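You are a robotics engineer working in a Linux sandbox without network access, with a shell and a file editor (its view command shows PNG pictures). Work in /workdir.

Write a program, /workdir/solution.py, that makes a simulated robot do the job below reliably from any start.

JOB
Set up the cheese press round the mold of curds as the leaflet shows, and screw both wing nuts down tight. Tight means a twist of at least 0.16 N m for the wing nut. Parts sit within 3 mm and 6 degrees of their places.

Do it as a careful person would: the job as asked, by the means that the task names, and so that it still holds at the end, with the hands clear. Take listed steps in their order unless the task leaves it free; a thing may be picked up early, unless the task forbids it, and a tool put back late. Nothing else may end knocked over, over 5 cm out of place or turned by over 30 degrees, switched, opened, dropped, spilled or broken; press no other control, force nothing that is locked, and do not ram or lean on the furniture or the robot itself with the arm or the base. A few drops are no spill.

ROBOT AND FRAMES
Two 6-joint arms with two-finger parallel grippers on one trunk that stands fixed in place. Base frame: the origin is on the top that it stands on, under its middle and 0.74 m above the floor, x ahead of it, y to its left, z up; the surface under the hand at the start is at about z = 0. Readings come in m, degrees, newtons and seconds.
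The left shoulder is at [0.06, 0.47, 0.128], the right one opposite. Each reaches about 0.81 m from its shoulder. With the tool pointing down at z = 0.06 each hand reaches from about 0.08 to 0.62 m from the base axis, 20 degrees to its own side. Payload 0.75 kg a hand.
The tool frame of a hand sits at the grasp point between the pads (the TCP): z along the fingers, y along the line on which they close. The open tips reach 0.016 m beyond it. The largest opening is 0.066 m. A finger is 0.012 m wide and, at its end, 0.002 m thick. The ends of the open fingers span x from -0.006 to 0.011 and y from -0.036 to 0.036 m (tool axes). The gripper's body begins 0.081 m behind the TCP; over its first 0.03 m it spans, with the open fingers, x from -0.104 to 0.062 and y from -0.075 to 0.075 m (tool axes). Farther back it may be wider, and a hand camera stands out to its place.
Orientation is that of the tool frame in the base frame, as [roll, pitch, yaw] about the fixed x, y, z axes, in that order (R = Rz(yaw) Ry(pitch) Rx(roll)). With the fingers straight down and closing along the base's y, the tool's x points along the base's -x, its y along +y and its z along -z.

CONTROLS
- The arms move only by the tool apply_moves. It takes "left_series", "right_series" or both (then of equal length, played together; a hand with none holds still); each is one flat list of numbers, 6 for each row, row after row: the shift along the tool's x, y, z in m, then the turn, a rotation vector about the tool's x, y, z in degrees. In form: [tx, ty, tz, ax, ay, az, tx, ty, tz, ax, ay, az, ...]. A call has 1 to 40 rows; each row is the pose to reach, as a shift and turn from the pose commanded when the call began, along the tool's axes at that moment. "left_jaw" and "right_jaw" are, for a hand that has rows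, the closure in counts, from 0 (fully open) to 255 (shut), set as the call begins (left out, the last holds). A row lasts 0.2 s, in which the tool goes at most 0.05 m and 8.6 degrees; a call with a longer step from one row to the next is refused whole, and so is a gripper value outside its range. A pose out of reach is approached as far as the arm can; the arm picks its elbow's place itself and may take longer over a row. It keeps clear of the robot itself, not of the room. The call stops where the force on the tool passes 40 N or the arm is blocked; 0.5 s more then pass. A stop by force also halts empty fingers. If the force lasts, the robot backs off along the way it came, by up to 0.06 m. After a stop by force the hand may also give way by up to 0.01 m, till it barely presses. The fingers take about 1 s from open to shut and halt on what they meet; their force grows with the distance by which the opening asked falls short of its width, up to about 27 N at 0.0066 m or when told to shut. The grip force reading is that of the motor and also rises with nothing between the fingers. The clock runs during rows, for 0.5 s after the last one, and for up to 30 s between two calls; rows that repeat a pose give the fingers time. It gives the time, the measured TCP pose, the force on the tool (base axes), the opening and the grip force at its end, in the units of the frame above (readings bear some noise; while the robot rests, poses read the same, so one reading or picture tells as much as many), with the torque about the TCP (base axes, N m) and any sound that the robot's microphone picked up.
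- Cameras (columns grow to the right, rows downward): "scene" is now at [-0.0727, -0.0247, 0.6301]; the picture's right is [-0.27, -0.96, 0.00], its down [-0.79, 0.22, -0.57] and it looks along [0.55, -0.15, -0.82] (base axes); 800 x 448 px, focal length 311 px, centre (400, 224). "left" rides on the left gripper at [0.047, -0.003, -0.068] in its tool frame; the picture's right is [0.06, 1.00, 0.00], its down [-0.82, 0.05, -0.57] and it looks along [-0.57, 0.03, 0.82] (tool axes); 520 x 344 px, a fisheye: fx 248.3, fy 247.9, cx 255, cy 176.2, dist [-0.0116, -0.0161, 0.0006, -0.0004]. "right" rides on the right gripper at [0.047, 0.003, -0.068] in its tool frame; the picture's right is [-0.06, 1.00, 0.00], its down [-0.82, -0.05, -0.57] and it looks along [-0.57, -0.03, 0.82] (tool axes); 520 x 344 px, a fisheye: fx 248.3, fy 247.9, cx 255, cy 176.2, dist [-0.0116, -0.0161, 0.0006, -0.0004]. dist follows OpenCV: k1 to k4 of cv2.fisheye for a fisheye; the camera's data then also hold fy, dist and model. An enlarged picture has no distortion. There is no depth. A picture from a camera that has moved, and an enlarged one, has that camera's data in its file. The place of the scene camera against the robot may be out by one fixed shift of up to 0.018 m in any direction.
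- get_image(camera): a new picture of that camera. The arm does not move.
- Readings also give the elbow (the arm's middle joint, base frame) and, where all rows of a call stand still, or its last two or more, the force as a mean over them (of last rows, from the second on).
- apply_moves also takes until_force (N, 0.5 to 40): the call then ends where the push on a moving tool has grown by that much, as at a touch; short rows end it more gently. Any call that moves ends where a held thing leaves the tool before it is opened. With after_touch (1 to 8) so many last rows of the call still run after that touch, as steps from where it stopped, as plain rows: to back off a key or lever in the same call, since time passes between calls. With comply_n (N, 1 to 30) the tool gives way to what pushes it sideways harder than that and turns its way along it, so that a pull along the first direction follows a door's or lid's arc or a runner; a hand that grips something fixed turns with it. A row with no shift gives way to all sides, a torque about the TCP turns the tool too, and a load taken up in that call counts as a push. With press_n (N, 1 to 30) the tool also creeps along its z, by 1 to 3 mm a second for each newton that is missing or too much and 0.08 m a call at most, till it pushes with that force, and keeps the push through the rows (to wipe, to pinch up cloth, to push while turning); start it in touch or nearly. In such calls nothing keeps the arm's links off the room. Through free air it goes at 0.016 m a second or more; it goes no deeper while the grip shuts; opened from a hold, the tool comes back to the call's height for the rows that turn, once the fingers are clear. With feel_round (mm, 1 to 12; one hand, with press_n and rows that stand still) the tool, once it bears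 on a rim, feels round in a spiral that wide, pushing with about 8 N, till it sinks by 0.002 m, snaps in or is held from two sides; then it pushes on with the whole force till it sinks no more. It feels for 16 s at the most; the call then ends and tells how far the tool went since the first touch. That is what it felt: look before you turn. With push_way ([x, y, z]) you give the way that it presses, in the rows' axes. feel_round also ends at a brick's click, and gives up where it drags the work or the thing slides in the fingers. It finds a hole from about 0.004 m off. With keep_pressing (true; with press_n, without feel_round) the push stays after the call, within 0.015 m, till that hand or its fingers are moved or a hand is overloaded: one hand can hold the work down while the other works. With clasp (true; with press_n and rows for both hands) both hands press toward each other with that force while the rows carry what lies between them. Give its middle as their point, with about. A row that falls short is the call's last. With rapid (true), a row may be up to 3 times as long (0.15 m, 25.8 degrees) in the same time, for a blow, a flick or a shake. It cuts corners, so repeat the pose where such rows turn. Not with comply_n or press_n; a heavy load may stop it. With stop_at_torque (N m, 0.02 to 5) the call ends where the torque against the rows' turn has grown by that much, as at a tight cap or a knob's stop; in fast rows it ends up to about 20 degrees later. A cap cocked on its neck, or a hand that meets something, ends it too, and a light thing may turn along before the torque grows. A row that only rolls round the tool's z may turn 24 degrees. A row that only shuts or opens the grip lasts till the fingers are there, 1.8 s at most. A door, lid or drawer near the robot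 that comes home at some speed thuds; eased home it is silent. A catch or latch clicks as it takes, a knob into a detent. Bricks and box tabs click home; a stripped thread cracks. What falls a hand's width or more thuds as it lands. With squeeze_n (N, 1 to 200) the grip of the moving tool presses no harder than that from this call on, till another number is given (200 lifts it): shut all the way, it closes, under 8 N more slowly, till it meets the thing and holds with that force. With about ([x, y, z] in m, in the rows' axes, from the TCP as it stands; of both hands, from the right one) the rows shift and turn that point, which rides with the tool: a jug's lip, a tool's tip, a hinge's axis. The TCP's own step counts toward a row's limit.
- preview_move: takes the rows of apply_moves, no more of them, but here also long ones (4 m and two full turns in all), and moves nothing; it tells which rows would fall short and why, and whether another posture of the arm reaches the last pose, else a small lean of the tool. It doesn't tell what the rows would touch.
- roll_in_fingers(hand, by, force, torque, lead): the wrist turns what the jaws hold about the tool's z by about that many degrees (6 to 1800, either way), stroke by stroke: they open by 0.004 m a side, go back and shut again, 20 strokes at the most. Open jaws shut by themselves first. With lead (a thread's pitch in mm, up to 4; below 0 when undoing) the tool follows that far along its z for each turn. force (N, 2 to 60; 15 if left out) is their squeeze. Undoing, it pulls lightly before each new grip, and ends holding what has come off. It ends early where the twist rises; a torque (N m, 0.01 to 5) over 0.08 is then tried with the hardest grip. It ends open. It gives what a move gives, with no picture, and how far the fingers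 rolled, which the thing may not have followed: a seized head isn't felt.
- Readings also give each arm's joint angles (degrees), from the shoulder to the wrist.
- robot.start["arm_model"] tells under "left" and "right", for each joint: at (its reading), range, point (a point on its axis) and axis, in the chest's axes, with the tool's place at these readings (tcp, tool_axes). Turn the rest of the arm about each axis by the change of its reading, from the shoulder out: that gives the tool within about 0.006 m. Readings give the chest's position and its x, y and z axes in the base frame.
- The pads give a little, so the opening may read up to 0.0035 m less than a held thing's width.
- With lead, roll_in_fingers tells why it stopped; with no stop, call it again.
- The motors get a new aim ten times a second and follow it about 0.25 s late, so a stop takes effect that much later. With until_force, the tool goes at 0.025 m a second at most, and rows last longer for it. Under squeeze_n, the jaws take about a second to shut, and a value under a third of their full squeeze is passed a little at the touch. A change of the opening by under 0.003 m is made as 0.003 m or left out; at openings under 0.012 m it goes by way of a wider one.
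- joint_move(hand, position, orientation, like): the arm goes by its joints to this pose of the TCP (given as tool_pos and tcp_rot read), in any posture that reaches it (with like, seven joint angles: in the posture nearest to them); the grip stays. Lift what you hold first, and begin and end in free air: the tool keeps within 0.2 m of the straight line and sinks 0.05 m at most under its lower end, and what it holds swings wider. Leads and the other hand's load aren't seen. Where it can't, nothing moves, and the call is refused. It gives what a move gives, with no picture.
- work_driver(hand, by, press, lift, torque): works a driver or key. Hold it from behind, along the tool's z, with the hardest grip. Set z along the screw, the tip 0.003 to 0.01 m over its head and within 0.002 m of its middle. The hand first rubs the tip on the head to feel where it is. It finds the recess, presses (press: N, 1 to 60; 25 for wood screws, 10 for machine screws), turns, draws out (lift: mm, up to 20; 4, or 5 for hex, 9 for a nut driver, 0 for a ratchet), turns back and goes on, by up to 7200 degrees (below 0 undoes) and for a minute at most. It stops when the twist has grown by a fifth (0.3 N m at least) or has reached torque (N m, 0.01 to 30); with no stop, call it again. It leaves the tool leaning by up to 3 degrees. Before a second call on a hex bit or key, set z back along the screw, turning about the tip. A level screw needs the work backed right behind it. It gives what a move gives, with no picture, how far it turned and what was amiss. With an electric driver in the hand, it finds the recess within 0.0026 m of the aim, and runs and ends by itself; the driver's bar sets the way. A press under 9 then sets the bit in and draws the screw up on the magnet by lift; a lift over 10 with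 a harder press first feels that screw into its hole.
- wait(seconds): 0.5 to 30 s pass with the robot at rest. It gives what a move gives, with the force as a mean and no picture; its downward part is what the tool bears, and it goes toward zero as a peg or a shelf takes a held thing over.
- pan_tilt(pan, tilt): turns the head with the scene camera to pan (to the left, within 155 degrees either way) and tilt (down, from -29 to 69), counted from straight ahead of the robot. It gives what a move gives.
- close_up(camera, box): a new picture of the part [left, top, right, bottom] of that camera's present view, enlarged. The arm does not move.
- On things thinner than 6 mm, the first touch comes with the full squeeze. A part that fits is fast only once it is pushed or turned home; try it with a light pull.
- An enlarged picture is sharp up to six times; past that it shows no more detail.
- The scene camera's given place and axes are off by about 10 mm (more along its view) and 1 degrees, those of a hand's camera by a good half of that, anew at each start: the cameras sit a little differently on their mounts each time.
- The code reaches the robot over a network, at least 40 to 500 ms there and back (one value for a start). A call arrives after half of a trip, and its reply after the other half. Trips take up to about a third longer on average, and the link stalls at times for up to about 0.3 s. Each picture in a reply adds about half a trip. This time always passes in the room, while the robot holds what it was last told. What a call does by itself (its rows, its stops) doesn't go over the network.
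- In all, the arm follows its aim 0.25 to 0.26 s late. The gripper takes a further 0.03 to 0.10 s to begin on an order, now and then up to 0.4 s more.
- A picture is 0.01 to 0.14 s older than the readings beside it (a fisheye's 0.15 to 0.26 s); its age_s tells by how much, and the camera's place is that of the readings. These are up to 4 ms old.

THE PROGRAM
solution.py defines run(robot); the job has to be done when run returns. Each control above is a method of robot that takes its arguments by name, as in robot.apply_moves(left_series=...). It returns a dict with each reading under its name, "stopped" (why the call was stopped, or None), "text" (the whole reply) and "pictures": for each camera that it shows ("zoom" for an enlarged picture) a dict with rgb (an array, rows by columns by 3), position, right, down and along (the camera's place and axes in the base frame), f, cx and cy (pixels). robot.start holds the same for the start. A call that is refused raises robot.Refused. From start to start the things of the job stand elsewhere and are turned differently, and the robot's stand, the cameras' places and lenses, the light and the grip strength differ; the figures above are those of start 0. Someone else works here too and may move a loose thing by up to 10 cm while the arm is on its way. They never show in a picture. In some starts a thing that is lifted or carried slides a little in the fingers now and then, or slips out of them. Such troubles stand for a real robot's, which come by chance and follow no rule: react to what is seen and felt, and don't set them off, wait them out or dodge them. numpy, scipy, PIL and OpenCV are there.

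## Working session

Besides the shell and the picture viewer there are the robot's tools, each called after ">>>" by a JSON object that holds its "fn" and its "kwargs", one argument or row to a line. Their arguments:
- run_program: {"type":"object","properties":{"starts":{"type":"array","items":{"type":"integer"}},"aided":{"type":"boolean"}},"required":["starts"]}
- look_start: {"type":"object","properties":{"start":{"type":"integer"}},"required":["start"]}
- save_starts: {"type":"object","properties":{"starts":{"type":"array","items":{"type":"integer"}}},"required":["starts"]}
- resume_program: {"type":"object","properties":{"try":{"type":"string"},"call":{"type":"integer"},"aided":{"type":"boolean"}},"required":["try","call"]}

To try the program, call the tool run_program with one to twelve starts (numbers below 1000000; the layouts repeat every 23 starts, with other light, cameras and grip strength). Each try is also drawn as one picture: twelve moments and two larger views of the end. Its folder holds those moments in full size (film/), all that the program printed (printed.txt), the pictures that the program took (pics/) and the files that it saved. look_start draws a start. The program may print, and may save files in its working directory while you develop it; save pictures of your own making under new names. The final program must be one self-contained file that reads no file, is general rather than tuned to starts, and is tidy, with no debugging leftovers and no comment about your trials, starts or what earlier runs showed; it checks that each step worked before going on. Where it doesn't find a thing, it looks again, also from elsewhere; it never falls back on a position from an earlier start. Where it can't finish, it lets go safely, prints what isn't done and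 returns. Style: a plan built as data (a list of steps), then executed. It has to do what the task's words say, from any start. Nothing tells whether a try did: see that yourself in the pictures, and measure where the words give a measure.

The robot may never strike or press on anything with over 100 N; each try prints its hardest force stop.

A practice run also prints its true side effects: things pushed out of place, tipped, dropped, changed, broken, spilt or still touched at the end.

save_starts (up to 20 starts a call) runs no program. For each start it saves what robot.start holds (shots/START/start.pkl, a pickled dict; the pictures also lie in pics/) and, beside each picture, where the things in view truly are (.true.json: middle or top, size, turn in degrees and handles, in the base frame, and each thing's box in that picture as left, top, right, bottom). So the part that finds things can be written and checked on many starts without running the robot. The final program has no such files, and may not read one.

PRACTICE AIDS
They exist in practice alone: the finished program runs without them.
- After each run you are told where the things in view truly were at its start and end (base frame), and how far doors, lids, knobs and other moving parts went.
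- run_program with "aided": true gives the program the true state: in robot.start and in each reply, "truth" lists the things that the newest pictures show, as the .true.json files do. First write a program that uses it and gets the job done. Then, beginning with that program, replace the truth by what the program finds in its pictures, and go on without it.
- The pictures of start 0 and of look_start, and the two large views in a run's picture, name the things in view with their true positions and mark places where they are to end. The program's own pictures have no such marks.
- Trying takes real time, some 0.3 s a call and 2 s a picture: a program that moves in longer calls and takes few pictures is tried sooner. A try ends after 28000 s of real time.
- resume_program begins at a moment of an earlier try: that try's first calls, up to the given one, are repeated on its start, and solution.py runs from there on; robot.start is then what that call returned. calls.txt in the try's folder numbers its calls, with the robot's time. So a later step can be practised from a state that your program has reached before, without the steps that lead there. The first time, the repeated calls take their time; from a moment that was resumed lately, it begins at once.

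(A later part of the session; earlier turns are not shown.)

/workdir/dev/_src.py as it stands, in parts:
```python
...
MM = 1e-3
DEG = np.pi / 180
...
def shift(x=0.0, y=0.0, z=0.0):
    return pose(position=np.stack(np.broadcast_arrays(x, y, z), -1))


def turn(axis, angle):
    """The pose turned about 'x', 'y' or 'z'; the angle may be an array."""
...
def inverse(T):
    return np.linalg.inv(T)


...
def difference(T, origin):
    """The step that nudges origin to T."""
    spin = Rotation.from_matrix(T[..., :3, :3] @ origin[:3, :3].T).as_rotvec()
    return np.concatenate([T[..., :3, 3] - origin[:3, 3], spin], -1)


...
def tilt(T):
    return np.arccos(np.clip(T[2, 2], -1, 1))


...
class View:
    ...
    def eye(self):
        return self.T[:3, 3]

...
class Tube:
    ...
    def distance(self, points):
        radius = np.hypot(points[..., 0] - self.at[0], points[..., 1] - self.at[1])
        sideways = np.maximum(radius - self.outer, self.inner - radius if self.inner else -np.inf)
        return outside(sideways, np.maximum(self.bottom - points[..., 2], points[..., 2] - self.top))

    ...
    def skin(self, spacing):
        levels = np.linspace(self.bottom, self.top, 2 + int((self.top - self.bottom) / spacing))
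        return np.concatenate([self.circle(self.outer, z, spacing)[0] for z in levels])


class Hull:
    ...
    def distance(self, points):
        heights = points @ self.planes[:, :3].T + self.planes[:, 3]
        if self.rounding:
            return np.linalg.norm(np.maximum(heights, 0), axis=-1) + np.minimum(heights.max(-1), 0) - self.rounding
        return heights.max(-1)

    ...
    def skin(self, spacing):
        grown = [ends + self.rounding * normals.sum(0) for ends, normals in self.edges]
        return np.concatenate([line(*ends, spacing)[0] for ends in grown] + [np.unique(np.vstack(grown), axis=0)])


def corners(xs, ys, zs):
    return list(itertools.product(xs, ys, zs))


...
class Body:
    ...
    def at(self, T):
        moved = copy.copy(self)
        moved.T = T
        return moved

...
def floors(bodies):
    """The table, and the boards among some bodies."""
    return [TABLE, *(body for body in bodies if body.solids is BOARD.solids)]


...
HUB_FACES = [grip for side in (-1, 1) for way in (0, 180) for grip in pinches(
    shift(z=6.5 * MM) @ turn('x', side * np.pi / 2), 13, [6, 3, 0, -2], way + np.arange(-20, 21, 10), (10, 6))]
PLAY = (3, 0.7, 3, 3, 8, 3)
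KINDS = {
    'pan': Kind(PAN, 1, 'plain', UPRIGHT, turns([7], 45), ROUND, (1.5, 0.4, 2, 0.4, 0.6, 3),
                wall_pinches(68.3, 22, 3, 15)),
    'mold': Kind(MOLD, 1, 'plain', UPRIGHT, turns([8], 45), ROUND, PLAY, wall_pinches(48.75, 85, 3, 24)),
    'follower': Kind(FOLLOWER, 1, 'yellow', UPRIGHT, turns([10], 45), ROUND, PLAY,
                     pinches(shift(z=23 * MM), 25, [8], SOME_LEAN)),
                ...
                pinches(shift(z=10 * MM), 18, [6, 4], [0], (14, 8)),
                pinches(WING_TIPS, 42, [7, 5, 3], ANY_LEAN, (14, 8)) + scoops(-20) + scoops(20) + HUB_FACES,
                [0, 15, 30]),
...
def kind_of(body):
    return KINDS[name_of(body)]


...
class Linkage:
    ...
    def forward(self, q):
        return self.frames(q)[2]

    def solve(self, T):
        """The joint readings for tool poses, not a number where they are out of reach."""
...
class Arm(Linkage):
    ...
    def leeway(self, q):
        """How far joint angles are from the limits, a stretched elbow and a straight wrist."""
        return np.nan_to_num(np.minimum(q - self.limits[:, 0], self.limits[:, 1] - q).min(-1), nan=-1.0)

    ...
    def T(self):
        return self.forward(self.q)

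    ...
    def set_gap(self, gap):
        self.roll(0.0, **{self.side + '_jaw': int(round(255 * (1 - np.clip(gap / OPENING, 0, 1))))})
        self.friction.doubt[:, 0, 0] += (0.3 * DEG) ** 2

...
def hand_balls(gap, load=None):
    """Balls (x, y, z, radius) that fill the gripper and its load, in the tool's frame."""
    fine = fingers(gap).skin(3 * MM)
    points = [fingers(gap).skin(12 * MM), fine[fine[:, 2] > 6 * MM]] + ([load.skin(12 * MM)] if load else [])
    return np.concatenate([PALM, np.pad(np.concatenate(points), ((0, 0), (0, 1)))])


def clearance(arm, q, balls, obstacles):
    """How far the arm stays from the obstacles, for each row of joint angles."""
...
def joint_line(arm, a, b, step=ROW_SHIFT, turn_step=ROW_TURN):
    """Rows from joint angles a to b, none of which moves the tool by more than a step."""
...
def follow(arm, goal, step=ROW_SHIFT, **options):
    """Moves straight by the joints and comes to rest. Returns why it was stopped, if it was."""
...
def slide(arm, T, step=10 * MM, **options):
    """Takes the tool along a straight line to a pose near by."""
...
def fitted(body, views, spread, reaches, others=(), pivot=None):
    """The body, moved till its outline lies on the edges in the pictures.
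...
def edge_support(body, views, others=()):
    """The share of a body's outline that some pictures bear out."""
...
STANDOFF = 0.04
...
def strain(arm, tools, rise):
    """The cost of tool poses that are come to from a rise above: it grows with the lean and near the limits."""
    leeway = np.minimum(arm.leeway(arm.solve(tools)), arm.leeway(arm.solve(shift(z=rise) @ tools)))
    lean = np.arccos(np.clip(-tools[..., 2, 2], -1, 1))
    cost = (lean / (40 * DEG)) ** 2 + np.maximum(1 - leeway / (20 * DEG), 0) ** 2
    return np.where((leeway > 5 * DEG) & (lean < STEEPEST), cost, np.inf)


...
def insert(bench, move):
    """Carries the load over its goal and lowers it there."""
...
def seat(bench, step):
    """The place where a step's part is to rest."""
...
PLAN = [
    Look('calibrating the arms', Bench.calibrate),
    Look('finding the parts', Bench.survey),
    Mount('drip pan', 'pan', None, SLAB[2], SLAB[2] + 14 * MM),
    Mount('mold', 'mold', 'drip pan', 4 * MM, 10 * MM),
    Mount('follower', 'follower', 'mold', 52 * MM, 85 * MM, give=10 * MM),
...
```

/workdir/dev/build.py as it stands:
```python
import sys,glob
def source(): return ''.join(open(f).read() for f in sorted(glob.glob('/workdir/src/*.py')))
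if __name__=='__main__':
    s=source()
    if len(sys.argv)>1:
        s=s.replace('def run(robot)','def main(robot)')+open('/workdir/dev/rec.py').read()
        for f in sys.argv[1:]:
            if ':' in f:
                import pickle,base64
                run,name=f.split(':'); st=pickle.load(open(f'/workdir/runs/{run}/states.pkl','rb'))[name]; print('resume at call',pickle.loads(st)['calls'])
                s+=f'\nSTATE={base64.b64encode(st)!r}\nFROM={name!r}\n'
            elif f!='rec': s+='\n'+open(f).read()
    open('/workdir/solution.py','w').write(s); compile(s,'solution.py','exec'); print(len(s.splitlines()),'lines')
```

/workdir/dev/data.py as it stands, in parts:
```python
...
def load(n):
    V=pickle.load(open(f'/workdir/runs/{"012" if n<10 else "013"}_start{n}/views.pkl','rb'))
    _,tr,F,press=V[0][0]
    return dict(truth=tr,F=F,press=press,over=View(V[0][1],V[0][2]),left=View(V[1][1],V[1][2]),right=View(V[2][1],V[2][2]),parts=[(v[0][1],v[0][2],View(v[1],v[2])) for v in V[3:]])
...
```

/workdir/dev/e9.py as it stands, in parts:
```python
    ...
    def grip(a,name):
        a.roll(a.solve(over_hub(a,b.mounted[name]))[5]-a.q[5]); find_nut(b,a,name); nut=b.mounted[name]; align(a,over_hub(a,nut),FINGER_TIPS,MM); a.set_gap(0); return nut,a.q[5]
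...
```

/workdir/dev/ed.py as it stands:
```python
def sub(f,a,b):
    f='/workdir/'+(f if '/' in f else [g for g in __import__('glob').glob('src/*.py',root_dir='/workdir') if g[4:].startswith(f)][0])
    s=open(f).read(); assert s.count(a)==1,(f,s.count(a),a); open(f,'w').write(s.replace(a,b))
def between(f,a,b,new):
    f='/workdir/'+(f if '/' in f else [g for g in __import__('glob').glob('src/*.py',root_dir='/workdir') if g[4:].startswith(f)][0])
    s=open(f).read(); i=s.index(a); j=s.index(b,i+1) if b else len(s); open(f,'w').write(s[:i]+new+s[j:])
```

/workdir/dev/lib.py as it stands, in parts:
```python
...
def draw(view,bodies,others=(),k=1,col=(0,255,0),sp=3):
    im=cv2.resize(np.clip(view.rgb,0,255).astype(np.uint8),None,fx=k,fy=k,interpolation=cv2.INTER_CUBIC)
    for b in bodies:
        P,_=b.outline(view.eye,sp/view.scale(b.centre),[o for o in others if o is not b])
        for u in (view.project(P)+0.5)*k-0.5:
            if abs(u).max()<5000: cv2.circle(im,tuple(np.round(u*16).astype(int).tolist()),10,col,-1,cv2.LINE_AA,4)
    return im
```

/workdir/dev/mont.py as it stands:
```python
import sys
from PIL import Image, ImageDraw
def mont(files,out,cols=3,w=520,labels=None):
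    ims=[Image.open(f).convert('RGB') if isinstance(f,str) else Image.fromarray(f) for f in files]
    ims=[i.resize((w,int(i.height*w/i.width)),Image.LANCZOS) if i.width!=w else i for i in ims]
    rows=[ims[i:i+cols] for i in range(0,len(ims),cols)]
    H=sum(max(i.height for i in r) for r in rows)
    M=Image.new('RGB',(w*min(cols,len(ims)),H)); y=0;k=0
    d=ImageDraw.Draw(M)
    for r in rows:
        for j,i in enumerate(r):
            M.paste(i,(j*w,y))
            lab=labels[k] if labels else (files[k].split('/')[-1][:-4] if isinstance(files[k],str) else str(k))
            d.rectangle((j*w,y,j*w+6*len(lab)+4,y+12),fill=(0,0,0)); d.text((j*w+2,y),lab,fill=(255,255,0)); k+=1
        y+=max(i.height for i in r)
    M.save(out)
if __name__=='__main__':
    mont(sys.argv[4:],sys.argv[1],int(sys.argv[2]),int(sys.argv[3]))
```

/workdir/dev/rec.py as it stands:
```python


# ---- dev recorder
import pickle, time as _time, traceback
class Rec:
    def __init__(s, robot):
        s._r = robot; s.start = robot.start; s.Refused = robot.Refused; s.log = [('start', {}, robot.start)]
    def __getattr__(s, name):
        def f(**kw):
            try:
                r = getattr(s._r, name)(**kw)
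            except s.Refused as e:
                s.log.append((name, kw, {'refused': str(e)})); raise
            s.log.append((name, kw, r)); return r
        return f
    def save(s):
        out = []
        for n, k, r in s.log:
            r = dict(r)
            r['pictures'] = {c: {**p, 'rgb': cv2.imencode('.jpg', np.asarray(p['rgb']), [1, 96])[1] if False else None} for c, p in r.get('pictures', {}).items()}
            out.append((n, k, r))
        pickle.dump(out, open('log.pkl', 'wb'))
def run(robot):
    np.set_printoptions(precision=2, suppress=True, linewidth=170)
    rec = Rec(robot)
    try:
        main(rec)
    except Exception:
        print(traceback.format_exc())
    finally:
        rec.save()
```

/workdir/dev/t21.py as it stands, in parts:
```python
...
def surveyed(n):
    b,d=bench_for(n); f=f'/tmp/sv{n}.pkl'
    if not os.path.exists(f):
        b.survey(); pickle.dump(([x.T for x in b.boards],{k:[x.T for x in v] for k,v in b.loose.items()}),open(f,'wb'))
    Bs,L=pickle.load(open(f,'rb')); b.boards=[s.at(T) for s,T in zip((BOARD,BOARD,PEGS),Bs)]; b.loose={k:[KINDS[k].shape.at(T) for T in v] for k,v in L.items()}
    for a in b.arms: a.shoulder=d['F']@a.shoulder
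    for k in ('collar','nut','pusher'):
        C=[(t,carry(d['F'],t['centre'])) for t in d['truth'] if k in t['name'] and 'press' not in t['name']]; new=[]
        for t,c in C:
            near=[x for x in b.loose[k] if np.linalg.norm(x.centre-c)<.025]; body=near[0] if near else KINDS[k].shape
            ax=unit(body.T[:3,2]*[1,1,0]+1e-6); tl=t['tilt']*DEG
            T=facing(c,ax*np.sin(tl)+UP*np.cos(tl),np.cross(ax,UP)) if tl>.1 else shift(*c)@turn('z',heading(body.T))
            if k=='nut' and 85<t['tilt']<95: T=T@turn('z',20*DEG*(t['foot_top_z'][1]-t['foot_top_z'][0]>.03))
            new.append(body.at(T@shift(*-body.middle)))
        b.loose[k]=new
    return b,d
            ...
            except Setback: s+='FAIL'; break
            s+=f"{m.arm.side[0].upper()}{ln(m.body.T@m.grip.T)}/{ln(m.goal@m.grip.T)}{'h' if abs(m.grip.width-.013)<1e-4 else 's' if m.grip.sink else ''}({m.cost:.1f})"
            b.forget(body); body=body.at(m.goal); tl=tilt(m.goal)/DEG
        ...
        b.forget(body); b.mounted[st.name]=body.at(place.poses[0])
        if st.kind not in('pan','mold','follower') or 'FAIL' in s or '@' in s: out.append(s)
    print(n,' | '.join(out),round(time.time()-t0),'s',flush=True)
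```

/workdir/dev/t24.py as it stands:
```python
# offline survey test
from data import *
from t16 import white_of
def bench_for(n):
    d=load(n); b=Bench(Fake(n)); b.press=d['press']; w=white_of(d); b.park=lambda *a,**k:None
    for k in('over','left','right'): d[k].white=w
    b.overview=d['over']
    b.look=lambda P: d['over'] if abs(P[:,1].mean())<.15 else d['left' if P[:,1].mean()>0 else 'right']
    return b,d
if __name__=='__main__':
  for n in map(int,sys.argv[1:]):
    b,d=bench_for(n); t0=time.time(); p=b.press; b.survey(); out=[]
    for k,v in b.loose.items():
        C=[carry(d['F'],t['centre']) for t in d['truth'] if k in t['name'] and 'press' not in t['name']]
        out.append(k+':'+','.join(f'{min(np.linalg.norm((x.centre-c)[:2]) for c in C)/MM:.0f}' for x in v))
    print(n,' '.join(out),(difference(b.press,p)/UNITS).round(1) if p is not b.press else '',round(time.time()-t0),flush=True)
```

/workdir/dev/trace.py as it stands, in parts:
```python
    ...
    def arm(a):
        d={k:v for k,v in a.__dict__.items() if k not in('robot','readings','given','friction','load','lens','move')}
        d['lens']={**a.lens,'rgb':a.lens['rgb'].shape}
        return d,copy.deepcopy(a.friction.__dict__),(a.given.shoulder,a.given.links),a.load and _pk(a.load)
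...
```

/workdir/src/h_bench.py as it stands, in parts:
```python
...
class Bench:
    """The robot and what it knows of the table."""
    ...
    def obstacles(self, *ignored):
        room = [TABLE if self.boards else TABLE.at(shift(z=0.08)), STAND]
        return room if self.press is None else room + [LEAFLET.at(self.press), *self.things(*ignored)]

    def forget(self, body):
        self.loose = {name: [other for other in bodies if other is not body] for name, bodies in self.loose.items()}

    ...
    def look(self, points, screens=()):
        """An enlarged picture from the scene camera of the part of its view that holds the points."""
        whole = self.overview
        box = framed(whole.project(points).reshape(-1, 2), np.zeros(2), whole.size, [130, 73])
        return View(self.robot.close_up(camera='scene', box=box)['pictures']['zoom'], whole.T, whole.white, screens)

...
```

```bash
cd /workdir/dev; cat > t32.py <<'E'
from t21 import *
ims=[]
for n in (0,2,3,5,8,14,18,12):
    b,d=surveyed(n)
    for t,c,v in d['parts']:
        if 'nut' in t['name']:
            body=min(b.loose['nut'],key=lambda x:np.linalg.norm(x.centre-c)); ims.append(draw(v,[body]+b.boards,sp=8))
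            print(n,(c/MM).round(),t['tilt'],round(min(o.distance(body.skin(.002)).min() for o in floors(b.boards))/MM,1))
mont(ims,'/tmp/m.png',4,380)
E
python3 t32.py
```

```text
0 [ 164. -240.    9.] 90 0.1
0 [ 188. -340.    9.] 88 -0.3
2 [ 236. -332.   19.] 90 0.1
2 [ 283. -111.   11.] 78 0.0
3 [ 134. -151.    9.] 90 0.1
3 [ 165. -407.    9.] 90 -4.0
5 [ 298. -429.   19.] 90 0.1
5 [ 250. -272.   19.] 90 0.1
8 [ 215. -314.   19.] 90 0.1
8 [ 169. -371.    9.] 90 -3.9
14 [ 196. -258.   10.] 143 0.1
14 [ 242. -504.    9.] 131 0.1
18 [ 157. -308.    9.] 90 -4.8
18 [ 216. -399.   11.] 0 -0.1
12 [ 146. -346.    9.] 90 0.1
12 [ 228. -174.   19.] 90 0.1
```

View /tmp/m.png

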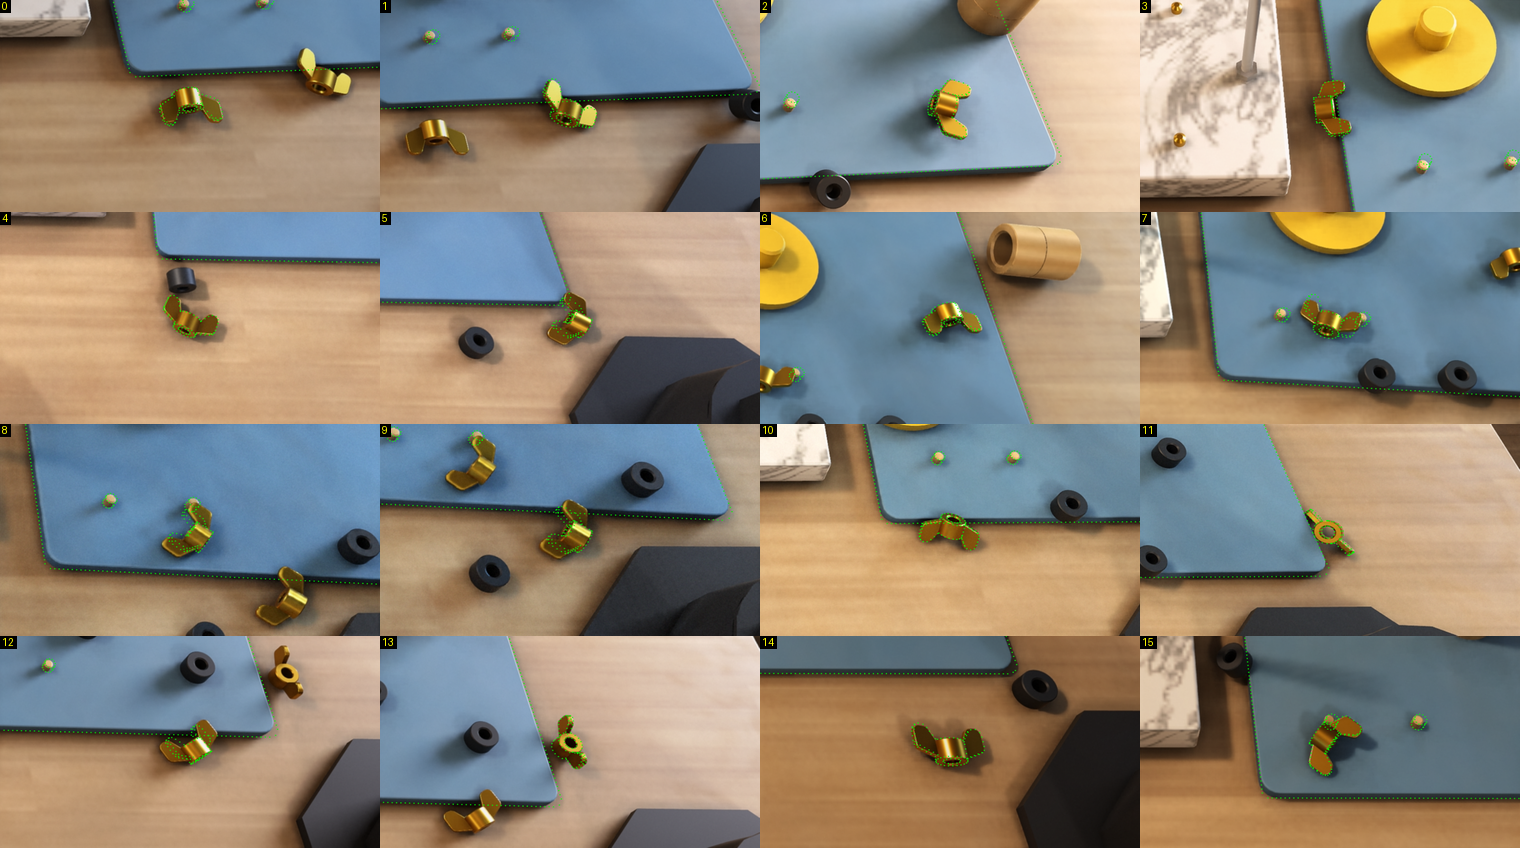

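```bash
cd /workdir; python3 - <<'E'
import sys; sys.path.insert(0,'dev')
from ed import *
sub('dev/t21.py',"""            new.append(body.at(T@shift(*-body.middle)))
""","""            body=body.at(T@shift(*-body.middle)); v=min(d['parts'],key=lambda p:np.linalg.norm(p[1]-c))[2]
            if tl>.1 or k=='nut':
                S=[body.at(shift(*c)@turn('z',y*DEG)@shift(*-c)@body.T@turn('z',r*DEG)) for y in (-20,0,20) for r in ((-40,-20,0,20) if k=='nut' else (0,))]
                if k=='collar': S=[body.at(shift(*c)@turn('z',y*DEG)@shift(*-c)@body.T) for y in range(0,360,20)]
                S=[fitted(s,[v],[.7,.7,.3,4,4,4],(2,1,1)) for s in S]
                body=max(S,key=lambda s:edge_support(s,[v])+min(0,*(o.distance(s.skin(.003)).min()+.0005 for o in floors(b.boards)))/.02)
            new.append(body)
""")
sub('c_zkinds',"13, [6, 3, 0, -2], way","13, [6, 3, 0, -2, -4], way")
sub('c_zkinds',"42, [7, 5, 3], ANY","42, [7, 5, 3, 1], ANY")
sub('dev/t21.py',"if st.kind not in('pan','mold','follower') or 'FAIL' in s or '@' in s: out.append(s)","if st.kind=='nut' or 'FAIL' in s or '@' in s: out.append(s)")
sub('dev/t21.py',"({m.cost:.1f})","({m.grip.cost:.1f},{m.cost:.1f})")
E
cd dev; (python3 t21.py $(seq 0 9) > /tmp/a.txt 2>&1 & python3 t21.py $(seq 10 19) > /tmp/b.txt 2>&1; wait); cat /tmp/a.txt /tmp/b.txt
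```

```text
0 col:R23/22(0.0,2.1)@37,-41t30 R0/0(0.4,1.4) | nut:R31/30(0.6,3.3)@14,7t30 R0/0(0.0,0.5) | nut:FAIL 7 s
1 nut:R23/37(0.2,4.0)@38,-30t30 R0/0(0.0,0.4) | nut:R10/10h(0.3,1.1)@38,-30t90 R15/47s(0.3,3.1)@13,-8t30 L0/0(0.0,0.3) 6 s
2 nut:R7/52(0.6,3.9)@26,-26t30 R0/0(0.0,0.5) | nut:FAIL 10 s
3 col:R29/30(0.2,3.2)@14,-4t30 L0/0(0.4,1.4) | nut:R24/37(0.4,2.8)@26,-26t30 R0/0(0.0,0.5) | nut:FAIL 10 s
4 nut:R16/47s(0.3,3.4)@37,-41t30 R0/0(0.0,0.4) | nut:R19/0h(0.3,0.8)@37,-41t90 R15/47s(0.3,3.0)@13,-8t30 L0/0(0.0,0.3) 6 s
5 pus:R37/42(0.0,2.5)@38,-29t10 R0/0(0.0,0.3) | nut:R3/0h(0.0,0.7)@37,-41t90 R15/47s(0.3,3.0)@37,-40t30 R0/0(0.0,0.4) | nut:R3/20h(0.3,1.2)@38,-30t90 R15/47s(0.3,3.1)@13,-8t30 L0/0(0.0,0.6) 9 s
6 nut:R16/45(1.2,4.3)@36,-40t30 R0/0(0.0,0.4) | nut:R9/10h(0.0,1.2)@30,-37t90 R15/47s(0.3,3.5)@13,-8t30 L0/0(0.0,0.3) 7 s
7 col:R0/0(0.2,0.5)@14,-4t0 L0/0(0.4,1.4) | nut:R14/15(0.2,1.1)@30,-37t90 R15/47s(0.3,3.2)@30,-37t30 R0/0(0.0,0.5) | nut:R10/10h(0.0,1.0)@30,-37t90 R15/47s(0.3,3.5)@13,-8t30 L0/0(0.0,0.3) 9 s
8 nut:R7/10h(0.3,1.1)@14,0t90 L10/10h(0.3,0.7)@38,30t90 L15/47s(0.3,3.2)@13,4t30 R0/0(0.0,0.4) | nut:FAIL 10 s
9 col:R24/37(0.2,2.7)@13,-8t30 L0/0(0.4,1.4) | nut:R28/30(0.4,2.6)@36,-40t30 R0/0(0.0,0.4) | nut:R16/45(0.4,3.6)@13,-8t30 L0/0(0.0,0.3) 7 s
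10 nut:R23/37(0.4,2.9)@36,-40t30 R0/0(0.0,0.4) | nut:FAIL 6 s
11 nut:R16/15(0.0,1.2)@30,-37t0 R0/0(0.0,0.4) | nut:R2/0h(0.0,0.5)@15,-13t90 R15/47s(0.3,3.1)@13,-8t30 L0/0(0.0,0.4) 6 s
12 col:R32/37(0.0,2.8)@27,-27t30 R0/0(0.4,1.4) | col:R22/7(0.2,1.6)@14,-7t15 L0/0(0.4,1.4) | nut:R31/30(0.4,3.1)@37,-29t30 R0/0(0.0,0.4) | nut:R18/47s(0.3,3.7)@13,-8t30 L0/0(0.0,0.4) 15 s
13 nut:R15/47s(0.3,3.3)@37,-40t30 R0/0(0.0,0.4) | nut:R16/45(0.2,3.3)@13,-8t30 L0/0(0.0,0.3) 7 s
14 nut:R38/15(0.6,2.4)@14,0t90 L10/10h(0.3,0.7)@14,8t90 L15/47s(0.3,3.0)@13,8t30 R0/0(0.0,0.4) | nut:R46/0h(0.6,2.4)@14,4t90 L15/47s(0.3,2.9)@26,26t30 L0/0(0.0,0.4) 9 s
15 nut:R17/47s(0.3,3.4)@37,-40t30 R0/0(0.0,0.4) | nut:R2/0h(0.0,0.5)@30,-37t90 R15/47s(0.3,3.3)@13,-8t30 L0/0(0.0,0.3) 6 s
16 pus:R22/7(0.4,1.2)@14,8t90 L31/50(0.0,3.2)@13,8t10 R7/7(0.0,0.4) | nut:R1/0h(0.0,0.8)@30,-37t90 R15/47s(0.3,3.1)@30,-37t30 R0/0(0.0,0.4) | nut:FAIL 9 s
17 pus:R31/50(0.0,2.7)@13,-8t10 L0/0(0.0,0.2) | col:R15/15(0.2,1.2)@14,0t15 L0/0(0.4,1.4) | nut:R23/37(0.4,2.8)@29,-36t30 R0/0(0.0,0.5) | nut:R23/37(0.4,3.0)@14,0t30 L0/0(0.0,1.7) 7 s
18 col:R0/0(0.2,0.8)@14,-4t0 L0/0(0.4,1.4) | nut:R18/0h(0.6,1.5)@14,0t90 L15/47s(0.3,3.0)@13,8t30 R0/0(0.0,0.4) | nut:R7/7(0.0,0.9)@14,-8t0 L0/0(0.0,0.4) 9 s
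19 pus:R39/42(0.4,3.7)@14,-4t10 L0/0(0.0,0.2) | col:R15/0(0.2,1.3)@13,0t15 L0/0(0.4,1.4) | nut:R21/7(0.4,1.3)@26,-27t15 R0/0(0.0,0.5) | nut:R7/10h(0.3,0.7)@14,-8t90 R15/47s(0.3,3.0)@13,-8t30 L0/0(0.0,0.4) 11 s
```

```bash
cd /workdir/dev; cat > t33.py <<'E'
from t21 import *
ln=lambda T:round(np.arccos(-T[2,2])/DEG)
def nm(o): return next((k for k in('STAND','LEAFLET','PRESS','BOARD','PEGS','TABLE',*[x.upper() for x in KINDS]) if globals()[k].solids is o.solids))
ims=[]
for n in map(int,sys.argv[1:]):
    b,d=surveyed(n); body=b.loose['nut'][1]
    for st in PLAN[2:10]:
        x=b.loose[st.kind][0]; place=seat(b,st); b.forget(x); b.mounted[st.name]=x.at(place.poses[0])
    k=kind_of(body); arm=b.arms[1]; fl=floors(b.boards); obs=[t for t in b.obstacles(body) if t not in fl]
    print(n,body.centre/MM,round(tilt(body.T)/DEG),'roll',round(np.arcsin(body.T[2,0])/DEG),'top az',round(np.arctan2(body.T[1,2],body.T[0,2])/DEG))
    ims.append(draw(min(d['parts'],key=lambda p:np.linalg.norm(p[1]-body.centre))[2],[body]+b.boards,sp=8))
    for w in (13,42,41):
        out=[]
        for g in k.turning:
            if abs(g.width/MM-w)>.1: continue
            tools=body.T@np.array(k.symmetries)@g.T; s=strain(arm,tools,STANDOFF); ok=(tools[:,2,2]<-.5)&np.isfinite(arm.solve(tools)).all(1)
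            if not ok.any(): continue
            tools=tools[ok]; balls=hand_balls(g.opening); balls[:,3]+=4*MM*(balls[:,3]>0)
            q=np.nan_to_num(arm.solve(shift(z=np.array([0,.1,.3,.6,1])*STANDOFF)[:,None]@tools))
            be=clearance(arm,q[0],balls,fl)+g.sink; bs=np.array([clearance(arm,q,balls,[o]).min(0) for o in obs])
            for i in range(len(tools)): out.append((min(be[i]/MM,bs[:,i].min()/MM,arm.leeway(q[0,i])/DEG-4),f'below {be[i]/MM:.1f} beside {bs[:,i].min()/MM:.1f} {nm(obs[bs[:,i].argmin()])} lean {ln(tools[i])} open {g.opening/MM:.0f} gc {g.cost:.1f} strain {s[ok][i]:.1f} q {(q[0,i]/DEG).round()}'))
        out.sort(reverse=True)
        for o in out[:2]: print('  ',w,o[1])
mont(ims,'/tmp/m.png',3,500)
E
python3 t33.py 0 2 3 8 10 16
```

```text
0 [ 188.09 -340.41    9.02] 88 roll -20 top az -29
   13 below 3.3 beside 32.7 STAND lean 2 open 19 gc 1.4 strain inf q [ 48. -19. 151.  -2.  47. -10.]
   13 below 3.3 beside 32.7 STAND lean 2 open 19 gc 1.4 strain inf q [ 48. -19. 151.  -2.  47. -10.]
   42 below -3.6 beside 14.8 STAND lean 34 open 50 gc 1.2 strain inf q [  7.  -7. 153.  39.  56.   2.]
   42 below -4.0 beside 7.7 STAND lean 29 open 56 gc 0.6 strain inf q [ 11. -14. 156.  38.  50.   8.]
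   41 below -1.9 beside 27.1 PEGS lean 2 open 49 gc 0.9 strain inf q [ 46. -16. 152.  -2.  44.  77.]
   41 below -1.9 beside 25.8 PEGS lean 6 open 49 gc 0.9 strain 0.5 q [ 38. -14. 150.   8.  46.  62.]
2 [ 282.92 -111.07   11.02] 78 roll -1 top az -88
   13 below -3.8 beside -8.5 BAR lean 24 open 23 gc 0.0 strain 0.3 q [ 69.  26.  99. -27.  61. -99.]
   13 below -2.0 beside -8.5 BAR lean 24 open 19 gc 0.4 strain 0.3 q [ 69.  26.  99. -27.  61. -99.]
   42 below -1.5 beside 2.0 BAR lean 18 open 50 gc 1.2 strain 0.2 q [ 52.  14. 114.  18.  38. 128.]
   42 below -1.5 beside 2.0 BAR lean 18 open 56 gc 0.6 strain 0.2 q [ 52.  14. 114.  18.  38. 128.]
   41 below -2.1 beside 6.7 BAR lean 20 open 49 gc 0.9 strain 0.3 q [ 65.  17. 113. -25.  41. -12.]
   41 below -2.3 beside 5.9 BAR lean 20 open 49 gc 0.9 strain 0.7 q [ 65.  17. 113. -25.  41. 168.]
3 [ 164.25 -405.64    8.86] 89 roll 14 top az 53
   13 below 7.0 beside -6.2 STAND lean 6 open 19 gc 1.4 strain inf q [  26.  -28.  158.    7.   52. -123.]
   13 below 7.0 beside -6.2 STAND lean 6 open 19 gc 1.4 strain inf q [  26.  -28.  158.    7.   52. -123.]
   42 below -0.1 beside 5.0 STAND lean 20 open 50 gc 1.2 strain inf q [ 56. -14. 152. -16.  58.  14.]
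   42 below -0.3 beside 13.2 STAND lean 20 open 50 gc 1.2 strain inf q [  56.  -14.  152.  -16.   58. -166.]
   41 below 1.0 beside 4.1 STAND lean 15 open 49 gc 0.9 strain 0.6 q [ 35. -12. 150.   1.  57. -20.]
   41 below 0.8 beside 4.2 STAND lean 15 open 55 gc 0.3 strain 0.6 q [ 35. -12. 150.   1.  57. -20.]
8 [ 169.62 -371.      8.97] 93 roll 17 top az 51
   13 below 8.2 beside 12.3 STAND lean 37 open 19 gc 1.4 strain inf q [ 86.  -9. 156. -32.  63. -34.]
   13 below 8.2 beside 12.3 STAND lean 37 open 19 gc 1.4 strain inf q [ 86.  -9. 156. -32.  63. -34.]
   42 below -1.3 beside 24.3 STAND lean 20 open 50 gc 1.2 strain inf q [ 61. -14. 152. -18.  57.  22.]
   42 below -1.4 beside 42.8 STAND lean 20 open 50 gc 1.2 strain inf q [  61.  -14.  152.  -18.   57. -158.]
   41 below -2.1 beside 23.9 STAND lean 11 open 55 gc 0.3 strain inf q [ 38. -15. 152.   0.  54. -13.]
   41 below -2.2 beside 33.7 STAND lean 18 open 49 gc 0.9 strain 0.5 q [ 40.  -8. 147.  -1.  60. -11.]
10 [ 162.01 -376.18    8.94] 90 roll 20 top az 132
   13 below 6.4 beside 28.9 STAND lean 0 open 19 gc 1.4 strain inf q [ 35. -28. 158.   0.  50. 172.]
   13 below 5.4 beside 29.0 STAND lean 0 open 23 gc 1.0 strain inf q [ 35. -28. 158.   0.  50. 172.]
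   42 below -5.8 beside -14.9 STAND lean 48 open 50 gc 1.2 strain inf q [ 100.   -1.  159.  -40.   64. -171.]
   42 below -4.1 beside -15.0 STAND lean 36 open 50 gc 1.2 strain inf q [ 94. -20. 165. -41.  57.  -3.]
   41 below -1.7 beside -4.5 STAND lean 15 open 49 gc 0.9 strain inf q [  17.  -21.  158.   18.   51. -127.]
   41 below -0.1 beside -3.5 STAND lean 15 open 49 gc 0.9 strain inf q [ 17. -21. 158.  18.  51.  53.]
16 [ 160.55 -401.35    9.03] 89 roll -2 top az 27
   13 below 10.7 beside -5.9 STAND lean 18 open 19 gc 1.4 strain inf q [ 65. -21. 156. -18.  57. -41.]
   13 below 10.7 beside -5.9 STAND lean 18 open 19 gc 1.4 strain inf q [ 65. -21. 156. -18.  57. -41.]
   42 below 1.3 beside 12.5 STAND lean 14 open 50 gc 1.2 strain 0.6 q [ 34. -14. 150.   4.  58.   4.]
   42 below 1.0 beside 12.0 STAND lean 14 open 50 gc 1.0 strain 0.7 q [ 34. -14. 150.   4.  57.   4.]
   41 below -4.3 beside 10.7 STAND lean 23 open 49 gc 0.9 strain 0.7 q [ 53.  -7. 148. -11.  61.  36.]
   41 below -4.3 beside 4.9 STAND lean 20 open 49 gc 0.9 strain inf q [ 57. -12. 152. -15.  57.  41.]
```

View /tmp/m.png

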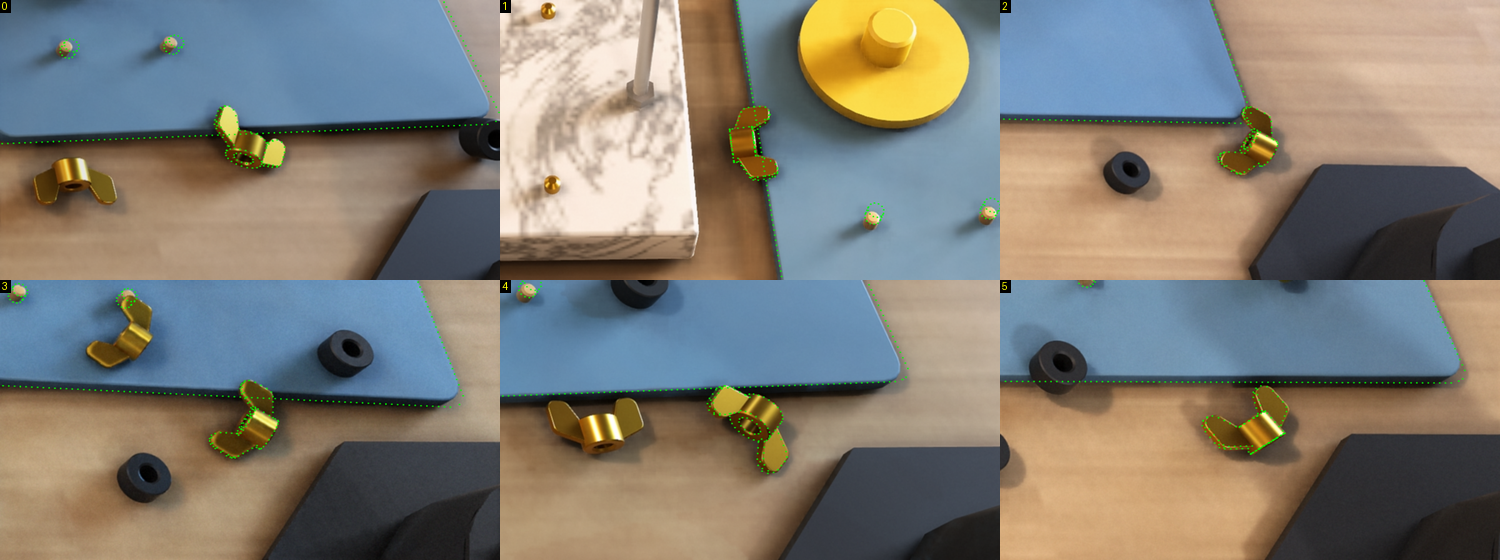

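```bash
cd /workdir; grep -l preview dev/*.py runs/*/solution.py | head; python3 - <<'E'
import pickle,numpy as np
s=pickle.load(open('shots/0/start.pkl','rb')); m=s['arm_model']['right']
print(m['range']); print(m['point']); print(m['tcp'])
E
for r in $(grep -l preview runs/*/solution.py | head -3); do d=$(dirname $r); echo $d; head -c 2500 $d/printed.txt; done
```

```text
[[-175.0, 175.0], [-104.0, 70.0], [0.0, 0.0], [2.0, 178.0], [-175.0, 175.0], [-105.0, 126.0], [-175.0, 175.0]]
[[0.06, -0.47, -0.048], [0.06, -0.47, 0.0], [0.06, -0.47, 0.0], [0.0403, -0.4687, 0.3053], [0.2249, -0.4809, 0.3813], [0.3172, -0.487, 0.4194], [0.3158, -0.487, 0.3147]]
[0.3146, -0.487, 0.2197]
```

```bash
cd /workdir; cat > dev/e10.py <<'E'

def main(robot):
    b=Bench(robot); arm=b.arms[1]; seen={}
    arm.limits[2]=(24*DEG,176*DEG)
    follow(arm,arm.solve(shift(.22,-.38,.15)@turn('y',np.pi)))
    for gap in (.066,.023):
      arm.set_gap(gap)
      for az in (0,40):
        for r in (.09,.105,.12,.135,.15):
            row=[]
            for yaw in range(0,360,45):
                T=shift(.06+r*np.cos(az*DEG),-.47+r*np.sin(az*DEG),.025)@turn('z',(yaw+az)*DEG)@turn('y',np.pi)
                q=arm.solve(T)
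                if abs(q[5])>172*DEG: row.append('--'); continue
                path=joint_line(arm,arm.q,q,.1,30*DEG)
                steps=inverse(arm.given.forward(arm.q+arm.friction.lead))@arm.given.forward(path)
                t=robot.preview_move(right_series=(difference(steps,np.eye(4))/([1]*3+[DEG]*3)).ravel().tolist())['text']
                key=''.join(c for c in t if not c.isdigit())
                if key not in seen: seen[key]=len(seen); print('TEXT',seen[key],t)
                row.append(str(seen[key]))
            print(gap,az,r,round(q[2]/DEG),row)
    arm.look(np.array(corners((-.1,.2),(-.6,-.33),(0,.1))))
    robot.pan_tilt(pan=-70,tilt=50); robot.get_image(camera='scene'); robot.close_up(camera='scene',box=[250,130,550,300])
E
python3 dev/build.py dev/e10.py
```

```text
1804 lines
```

>>> {"fn": "run_program", "kwargs": {
  "starts": [4],
  "aided": true
}}

```text
start 4: the program ran to its end; ended at 51 s after 147 calls; force stops 0; side effects: none; picture: runs/026_start4/film.png
truly, at the start (base frame, m): drip pan middle [0.183, 0.321, 0.021], turned 6.0 degrees; cheese mold middle [0.473, 0.351, 0.053], turned 65.0 degrees; follower disc middle [0.358, -0.229, 0.026], turned 158.0 degrees; pusher block middle [0.396, -0.43, 0.035], turned 18.0 degrees; cross bar middle [0.455, -0.305, 0.02], turned -90.0 degrees; thrust collar middle [0.251, -0.257, 0.017], turned 81.0 degrees; thrust collar middle [0.17, -0.269, 0.007], turned 28.0 degrees; wing nut middle [0.223, -0.354, 0.019], turned -161.0 degrees; wing nut middle [0.249, -0.44, 0.019], turned -141.0 degrees; cheese press base middle [0.305, 0.0, 0.095], turned -90.0 degrees; blue peg board middle [0.355, -0.305, 0.009], turned -90.0 degrees; cheese press leaflet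 middle [0.645, 0.0, 0.133], turned -90.0 degrees; blue cutting board middle [0.32, 0.346, 0.005], turned -100.0 degrees
truly, at the end (base frame, m): drip pan middle [0.183, 0.321, 0.021], turned 6.0 degrees; cheese mold middle [0.473, 0.351, 0.053], turned 65.0 degrees; follower disc middle [0.358, -0.229, 0.026], turned 158.0 degrees; pusher block middle [0.396, -0.43, 0.035], turned 18.0 degrees; cross bar middle [0.455, -0.305, 0.02], turned -90.0 degrees; thrust collar middle [0.251, -0.257, 0.017], turned 81.0 degrees; thrust collar middle [0.17, -0.269, 0.007], turned 28.0 degrees; wing nut middle [0.223, -0.354, 0.019], turned -161.0 degrees; wing nut middle [0.249, -0.44, 0.019], turned -141.0 degrees; cheese press base middle [0.305, 0.0, 0.095], turned -90.0 degrees; blue peg board middle [0.355, -0.305, 0.009], turned -90.0 degrees; cheese press leaflet middle [0.645, 0.0, 0.133], turned -90.0 degrees; blue cutting board middle [0.32, 0.346, 0.005], turned -100.0 degrees
 short by 0.026 m and 21.0 degrees; no clear posture reaches the last pose from here)
0.066 0 0.09 166 ['0', '0', '1', '2', '--', '2', '2', '0']
0.066 0 0.105 164 ['0', '0', '1', '2', '--', '2', '1', '0']
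TEXT 3 right hand would fall short: row 2 (row 2: the arm would meet the robot's body; short by 0.027 m and 0.0 degrees; no clear posture reaches the last pose from here; it does with the tool turned by [0.0, 30.0, 0.0] degrees about the base axes)
0.066 0 0.12 162 ['3', '0', '1', '2', '--', '2', '1', '0']
TEXT 4 right hand would fall short: row 2 (row 2: the arm would meet the robot's body; short by 0.006 m and 0.0 degrees; no clear posture reaches the last pose from here; it does with the tool turned by [-11.0, 11.0, 0.0] degrees about the base axes)
0.066 0 0.135 159 ['4', '0', '1', '1', '--', '1', '1', '0']
TEXT 5 every row is in reach
TEXT 6 right hand would fall short: row 4, 5 (row 4: the arm would meet the robot's body; short by 0.008 m and 8.0 degrees; no clear posture reaches the last pose from here; it does with the tool turned by [-21.0, 21.0, 0.0] degrees about the base axes)
TEXT 7 right hand would fall short: row 4, 5 (row 4: the arm would meet the robot's body; short by 0.008 m and 8.0 degrees; no clear posture reaches the last pose from here; it does with the tool turned by [21.0, 21.0, 1.0] degrees about the base axes)
0.066 0 0.15 157 ['5', '4', '3', '6', '--', '7', '3', '4']
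TEXT 8 right hand would fall short: row 3, 4, 5, 6 (row 3: the arm would meet the robot's body; short by 0.008 m and 9.0 degrees; no clear posture reaches the last pose from here)
0.066 40 0.09 166 ['0', '1', '2', '8', '--', '2', '1', '0']
0.066 40 0.105 164 ['0', '0', '2', '2', '--', '2', '1', '0']
0.066 40 0.12 162 ['4', '0', '1', '2', '--', '1', '0', '0']
0.066 40 0.135 159 ['5', '0', '1', '2', '--', '1', '0', '0']
0.066 40 0.15 157 ['5', '4', '1', '6', '--', '6', '0', '4']
0.023 0 0.09 166 ['0', '0', '1', '2', '--', '2', '1', '0']
0.023 0 0.105 164 ['0', '0', '1', '1', '--', '1', '1', '0']
0.023 0 0.12 162 ['4', '0', '0', '1', '--', '1', '1', '0']
0.023 0 0.135 159 ['4', '3', '4', '4', '--', '3', '3', '4']
0.023 0 0.15 157 ['5', '4', '5', '4', '--', '3', '5', '4']
0.023 40 0.09 166 ['0', '1', '2', '2', '--', '1', '0', '0']
0.023 40 0.105 164 ['0', '0', '1', '2', '--', '1', '0', '0']
0.023 40 0.12 162 ['0', '0', '1', '1', '--', '1', '0', '0']
0.023 40 0.135 159 ['4', '4', '6', '6', '--', '4', '4', '4']
0.023 40 0.15 157 ['5', '4', '4', '4', '--', '3', '4', '4']
```

```bash
cd /workdir; ls runs/026_start4/pics; head -8 runs/026_start4/printed.txt; python3 dev/mont.py /tmp/m.png 2 750 $(ls runs/026_start4/pics/*.png | tail -2) runs/026_start4/film/11*
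```

```text
000_left.json
000_left.png
000_right.json
000_right.png
000_scene.json
000_scene.png
153_zoom.json
153_zoom.png
155_scene.json
155_scene.png
156_zoom.json
156_zoom.png
TEXT 0 right hand would fall short: row 2 (row 2: the arm would meet the robot's body; short by 0.062 m and 0.0 degrees; no clear posture reaches the last pose from here)
TEXT 1 right hand would fall short: row 3, 4 (row 3: the arm would meet the robot's body; short by 0.043 m and 23.0 degrees; no clear posture reaches the last pose from here)
TEXT 2 right hand would fall short: row 3, 4, 5 (row 3: the arm would meet the robot's body; short by 0.026 m and 21.0 degrees; no clear posture reaches the last pose from here)
0.066 0 0.09 166 ['0', '0', '1', '2', '--', '2', '2', '0']
0.066 0 0.105 164 ['0', '0', '1', '2', '--', '2', '1', '0']
TEXT 3 right hand would fall short: row 2 (row 2: the arm would meet the robot's body; short by 0.027 m and 0.0 degrees; no clear posture reaches the last pose from here; it does with the tool turned by [0.0, 30.0, 0.0] degrees about the base axes)
0.066 0 0.12 162 ['3', '0', '1', '2', '--', '2', '1', '0']
TEXT 4 right hand would fall short: row 2 (row 2: the arm would meet the robot's body; short by 0.006 m and 0.0 degrees; no clear posture reaches the last pose from here; it does with the tool turned by [-11.0, 11.0, 0.0] degrees about the base axes)
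```

View /tmp/m.png

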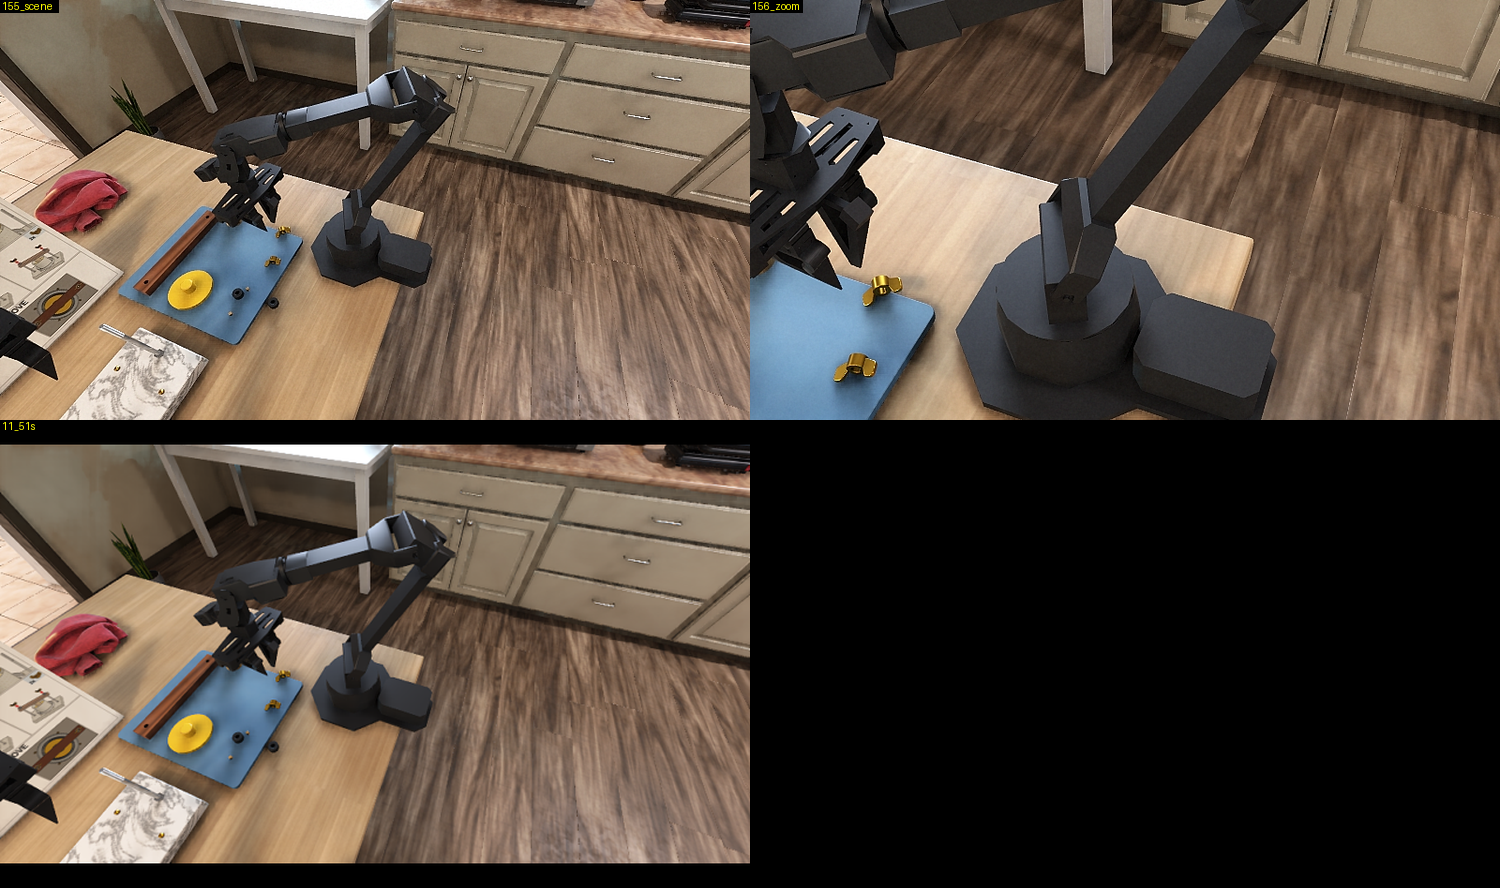

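```bash
cd /workdir; cat > dev/e10.py <<'E'

def main(robot):
    import re
    b=Bench(robot); arm=b.arms[1]; seen={}; rng=np.random.default_rng(0); out=[]
    arm.limits[2]=(24*DEG,176*DEG)
    follow(arm,arm.solve(shift(.3,-.38,.15)@turn('y',np.pi)))
    for gap in (.056,.036,.02):
        arm.set_gap(gap)
        for i in range(220):
            az=rng.uniform(-20,80)*DEG; R=turn('z',az+rng.normal(0,1.2))@turn('y',np.pi+rng.uniform(0,45*DEG))@turn('z',rng.uniform(-np.pi,np.pi)); z=rng.uniform(.012,.03) if i%3 else rng.uniform(.03,.14)
            at=lambda r:shift(.06+r*np.cos(az),-.47+r*np.sin(az),z)@R
            qs=arm.solve(np.array([at(r) for r in np.linspace(.27,.08,20)]))
            if not np.isfinite(qs).all() or np.abs(qs[:,[3,5]]).max()>170*DEG or qs[:,4].min()<12*DEG or qs[:,4].max()>124*DEG: continue
            path=np.concatenate([joint_line(arm,arm.q,qs[0],.1,30*DEG),qs[-1:]])
            steps=inverse(arm.given.forward(arm.q+arm.friction.lead))@arm.given.forward(path)
            t=robot.preview_move(right_series=(difference(steps,np.eye(4))/([1]*3+[DEG]*3)).ravel().tolist())['text']
            out.append((gap,az,R,z,len(path),t))
    pickle.dump(out,open('prev.pkl','wb'))
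    follow(arm,arm.solve(shift(.22,-.47,.06)@turn('y',np.pi)))
    try: slide(arm,shift(.16,-.47,.06)@turn('y',np.pi))
    finally: print(arm.readings['text'],arm.readings['stopped'])
E
python3 dev/build.py dev/e10.py
```

```text
1802 lines
```

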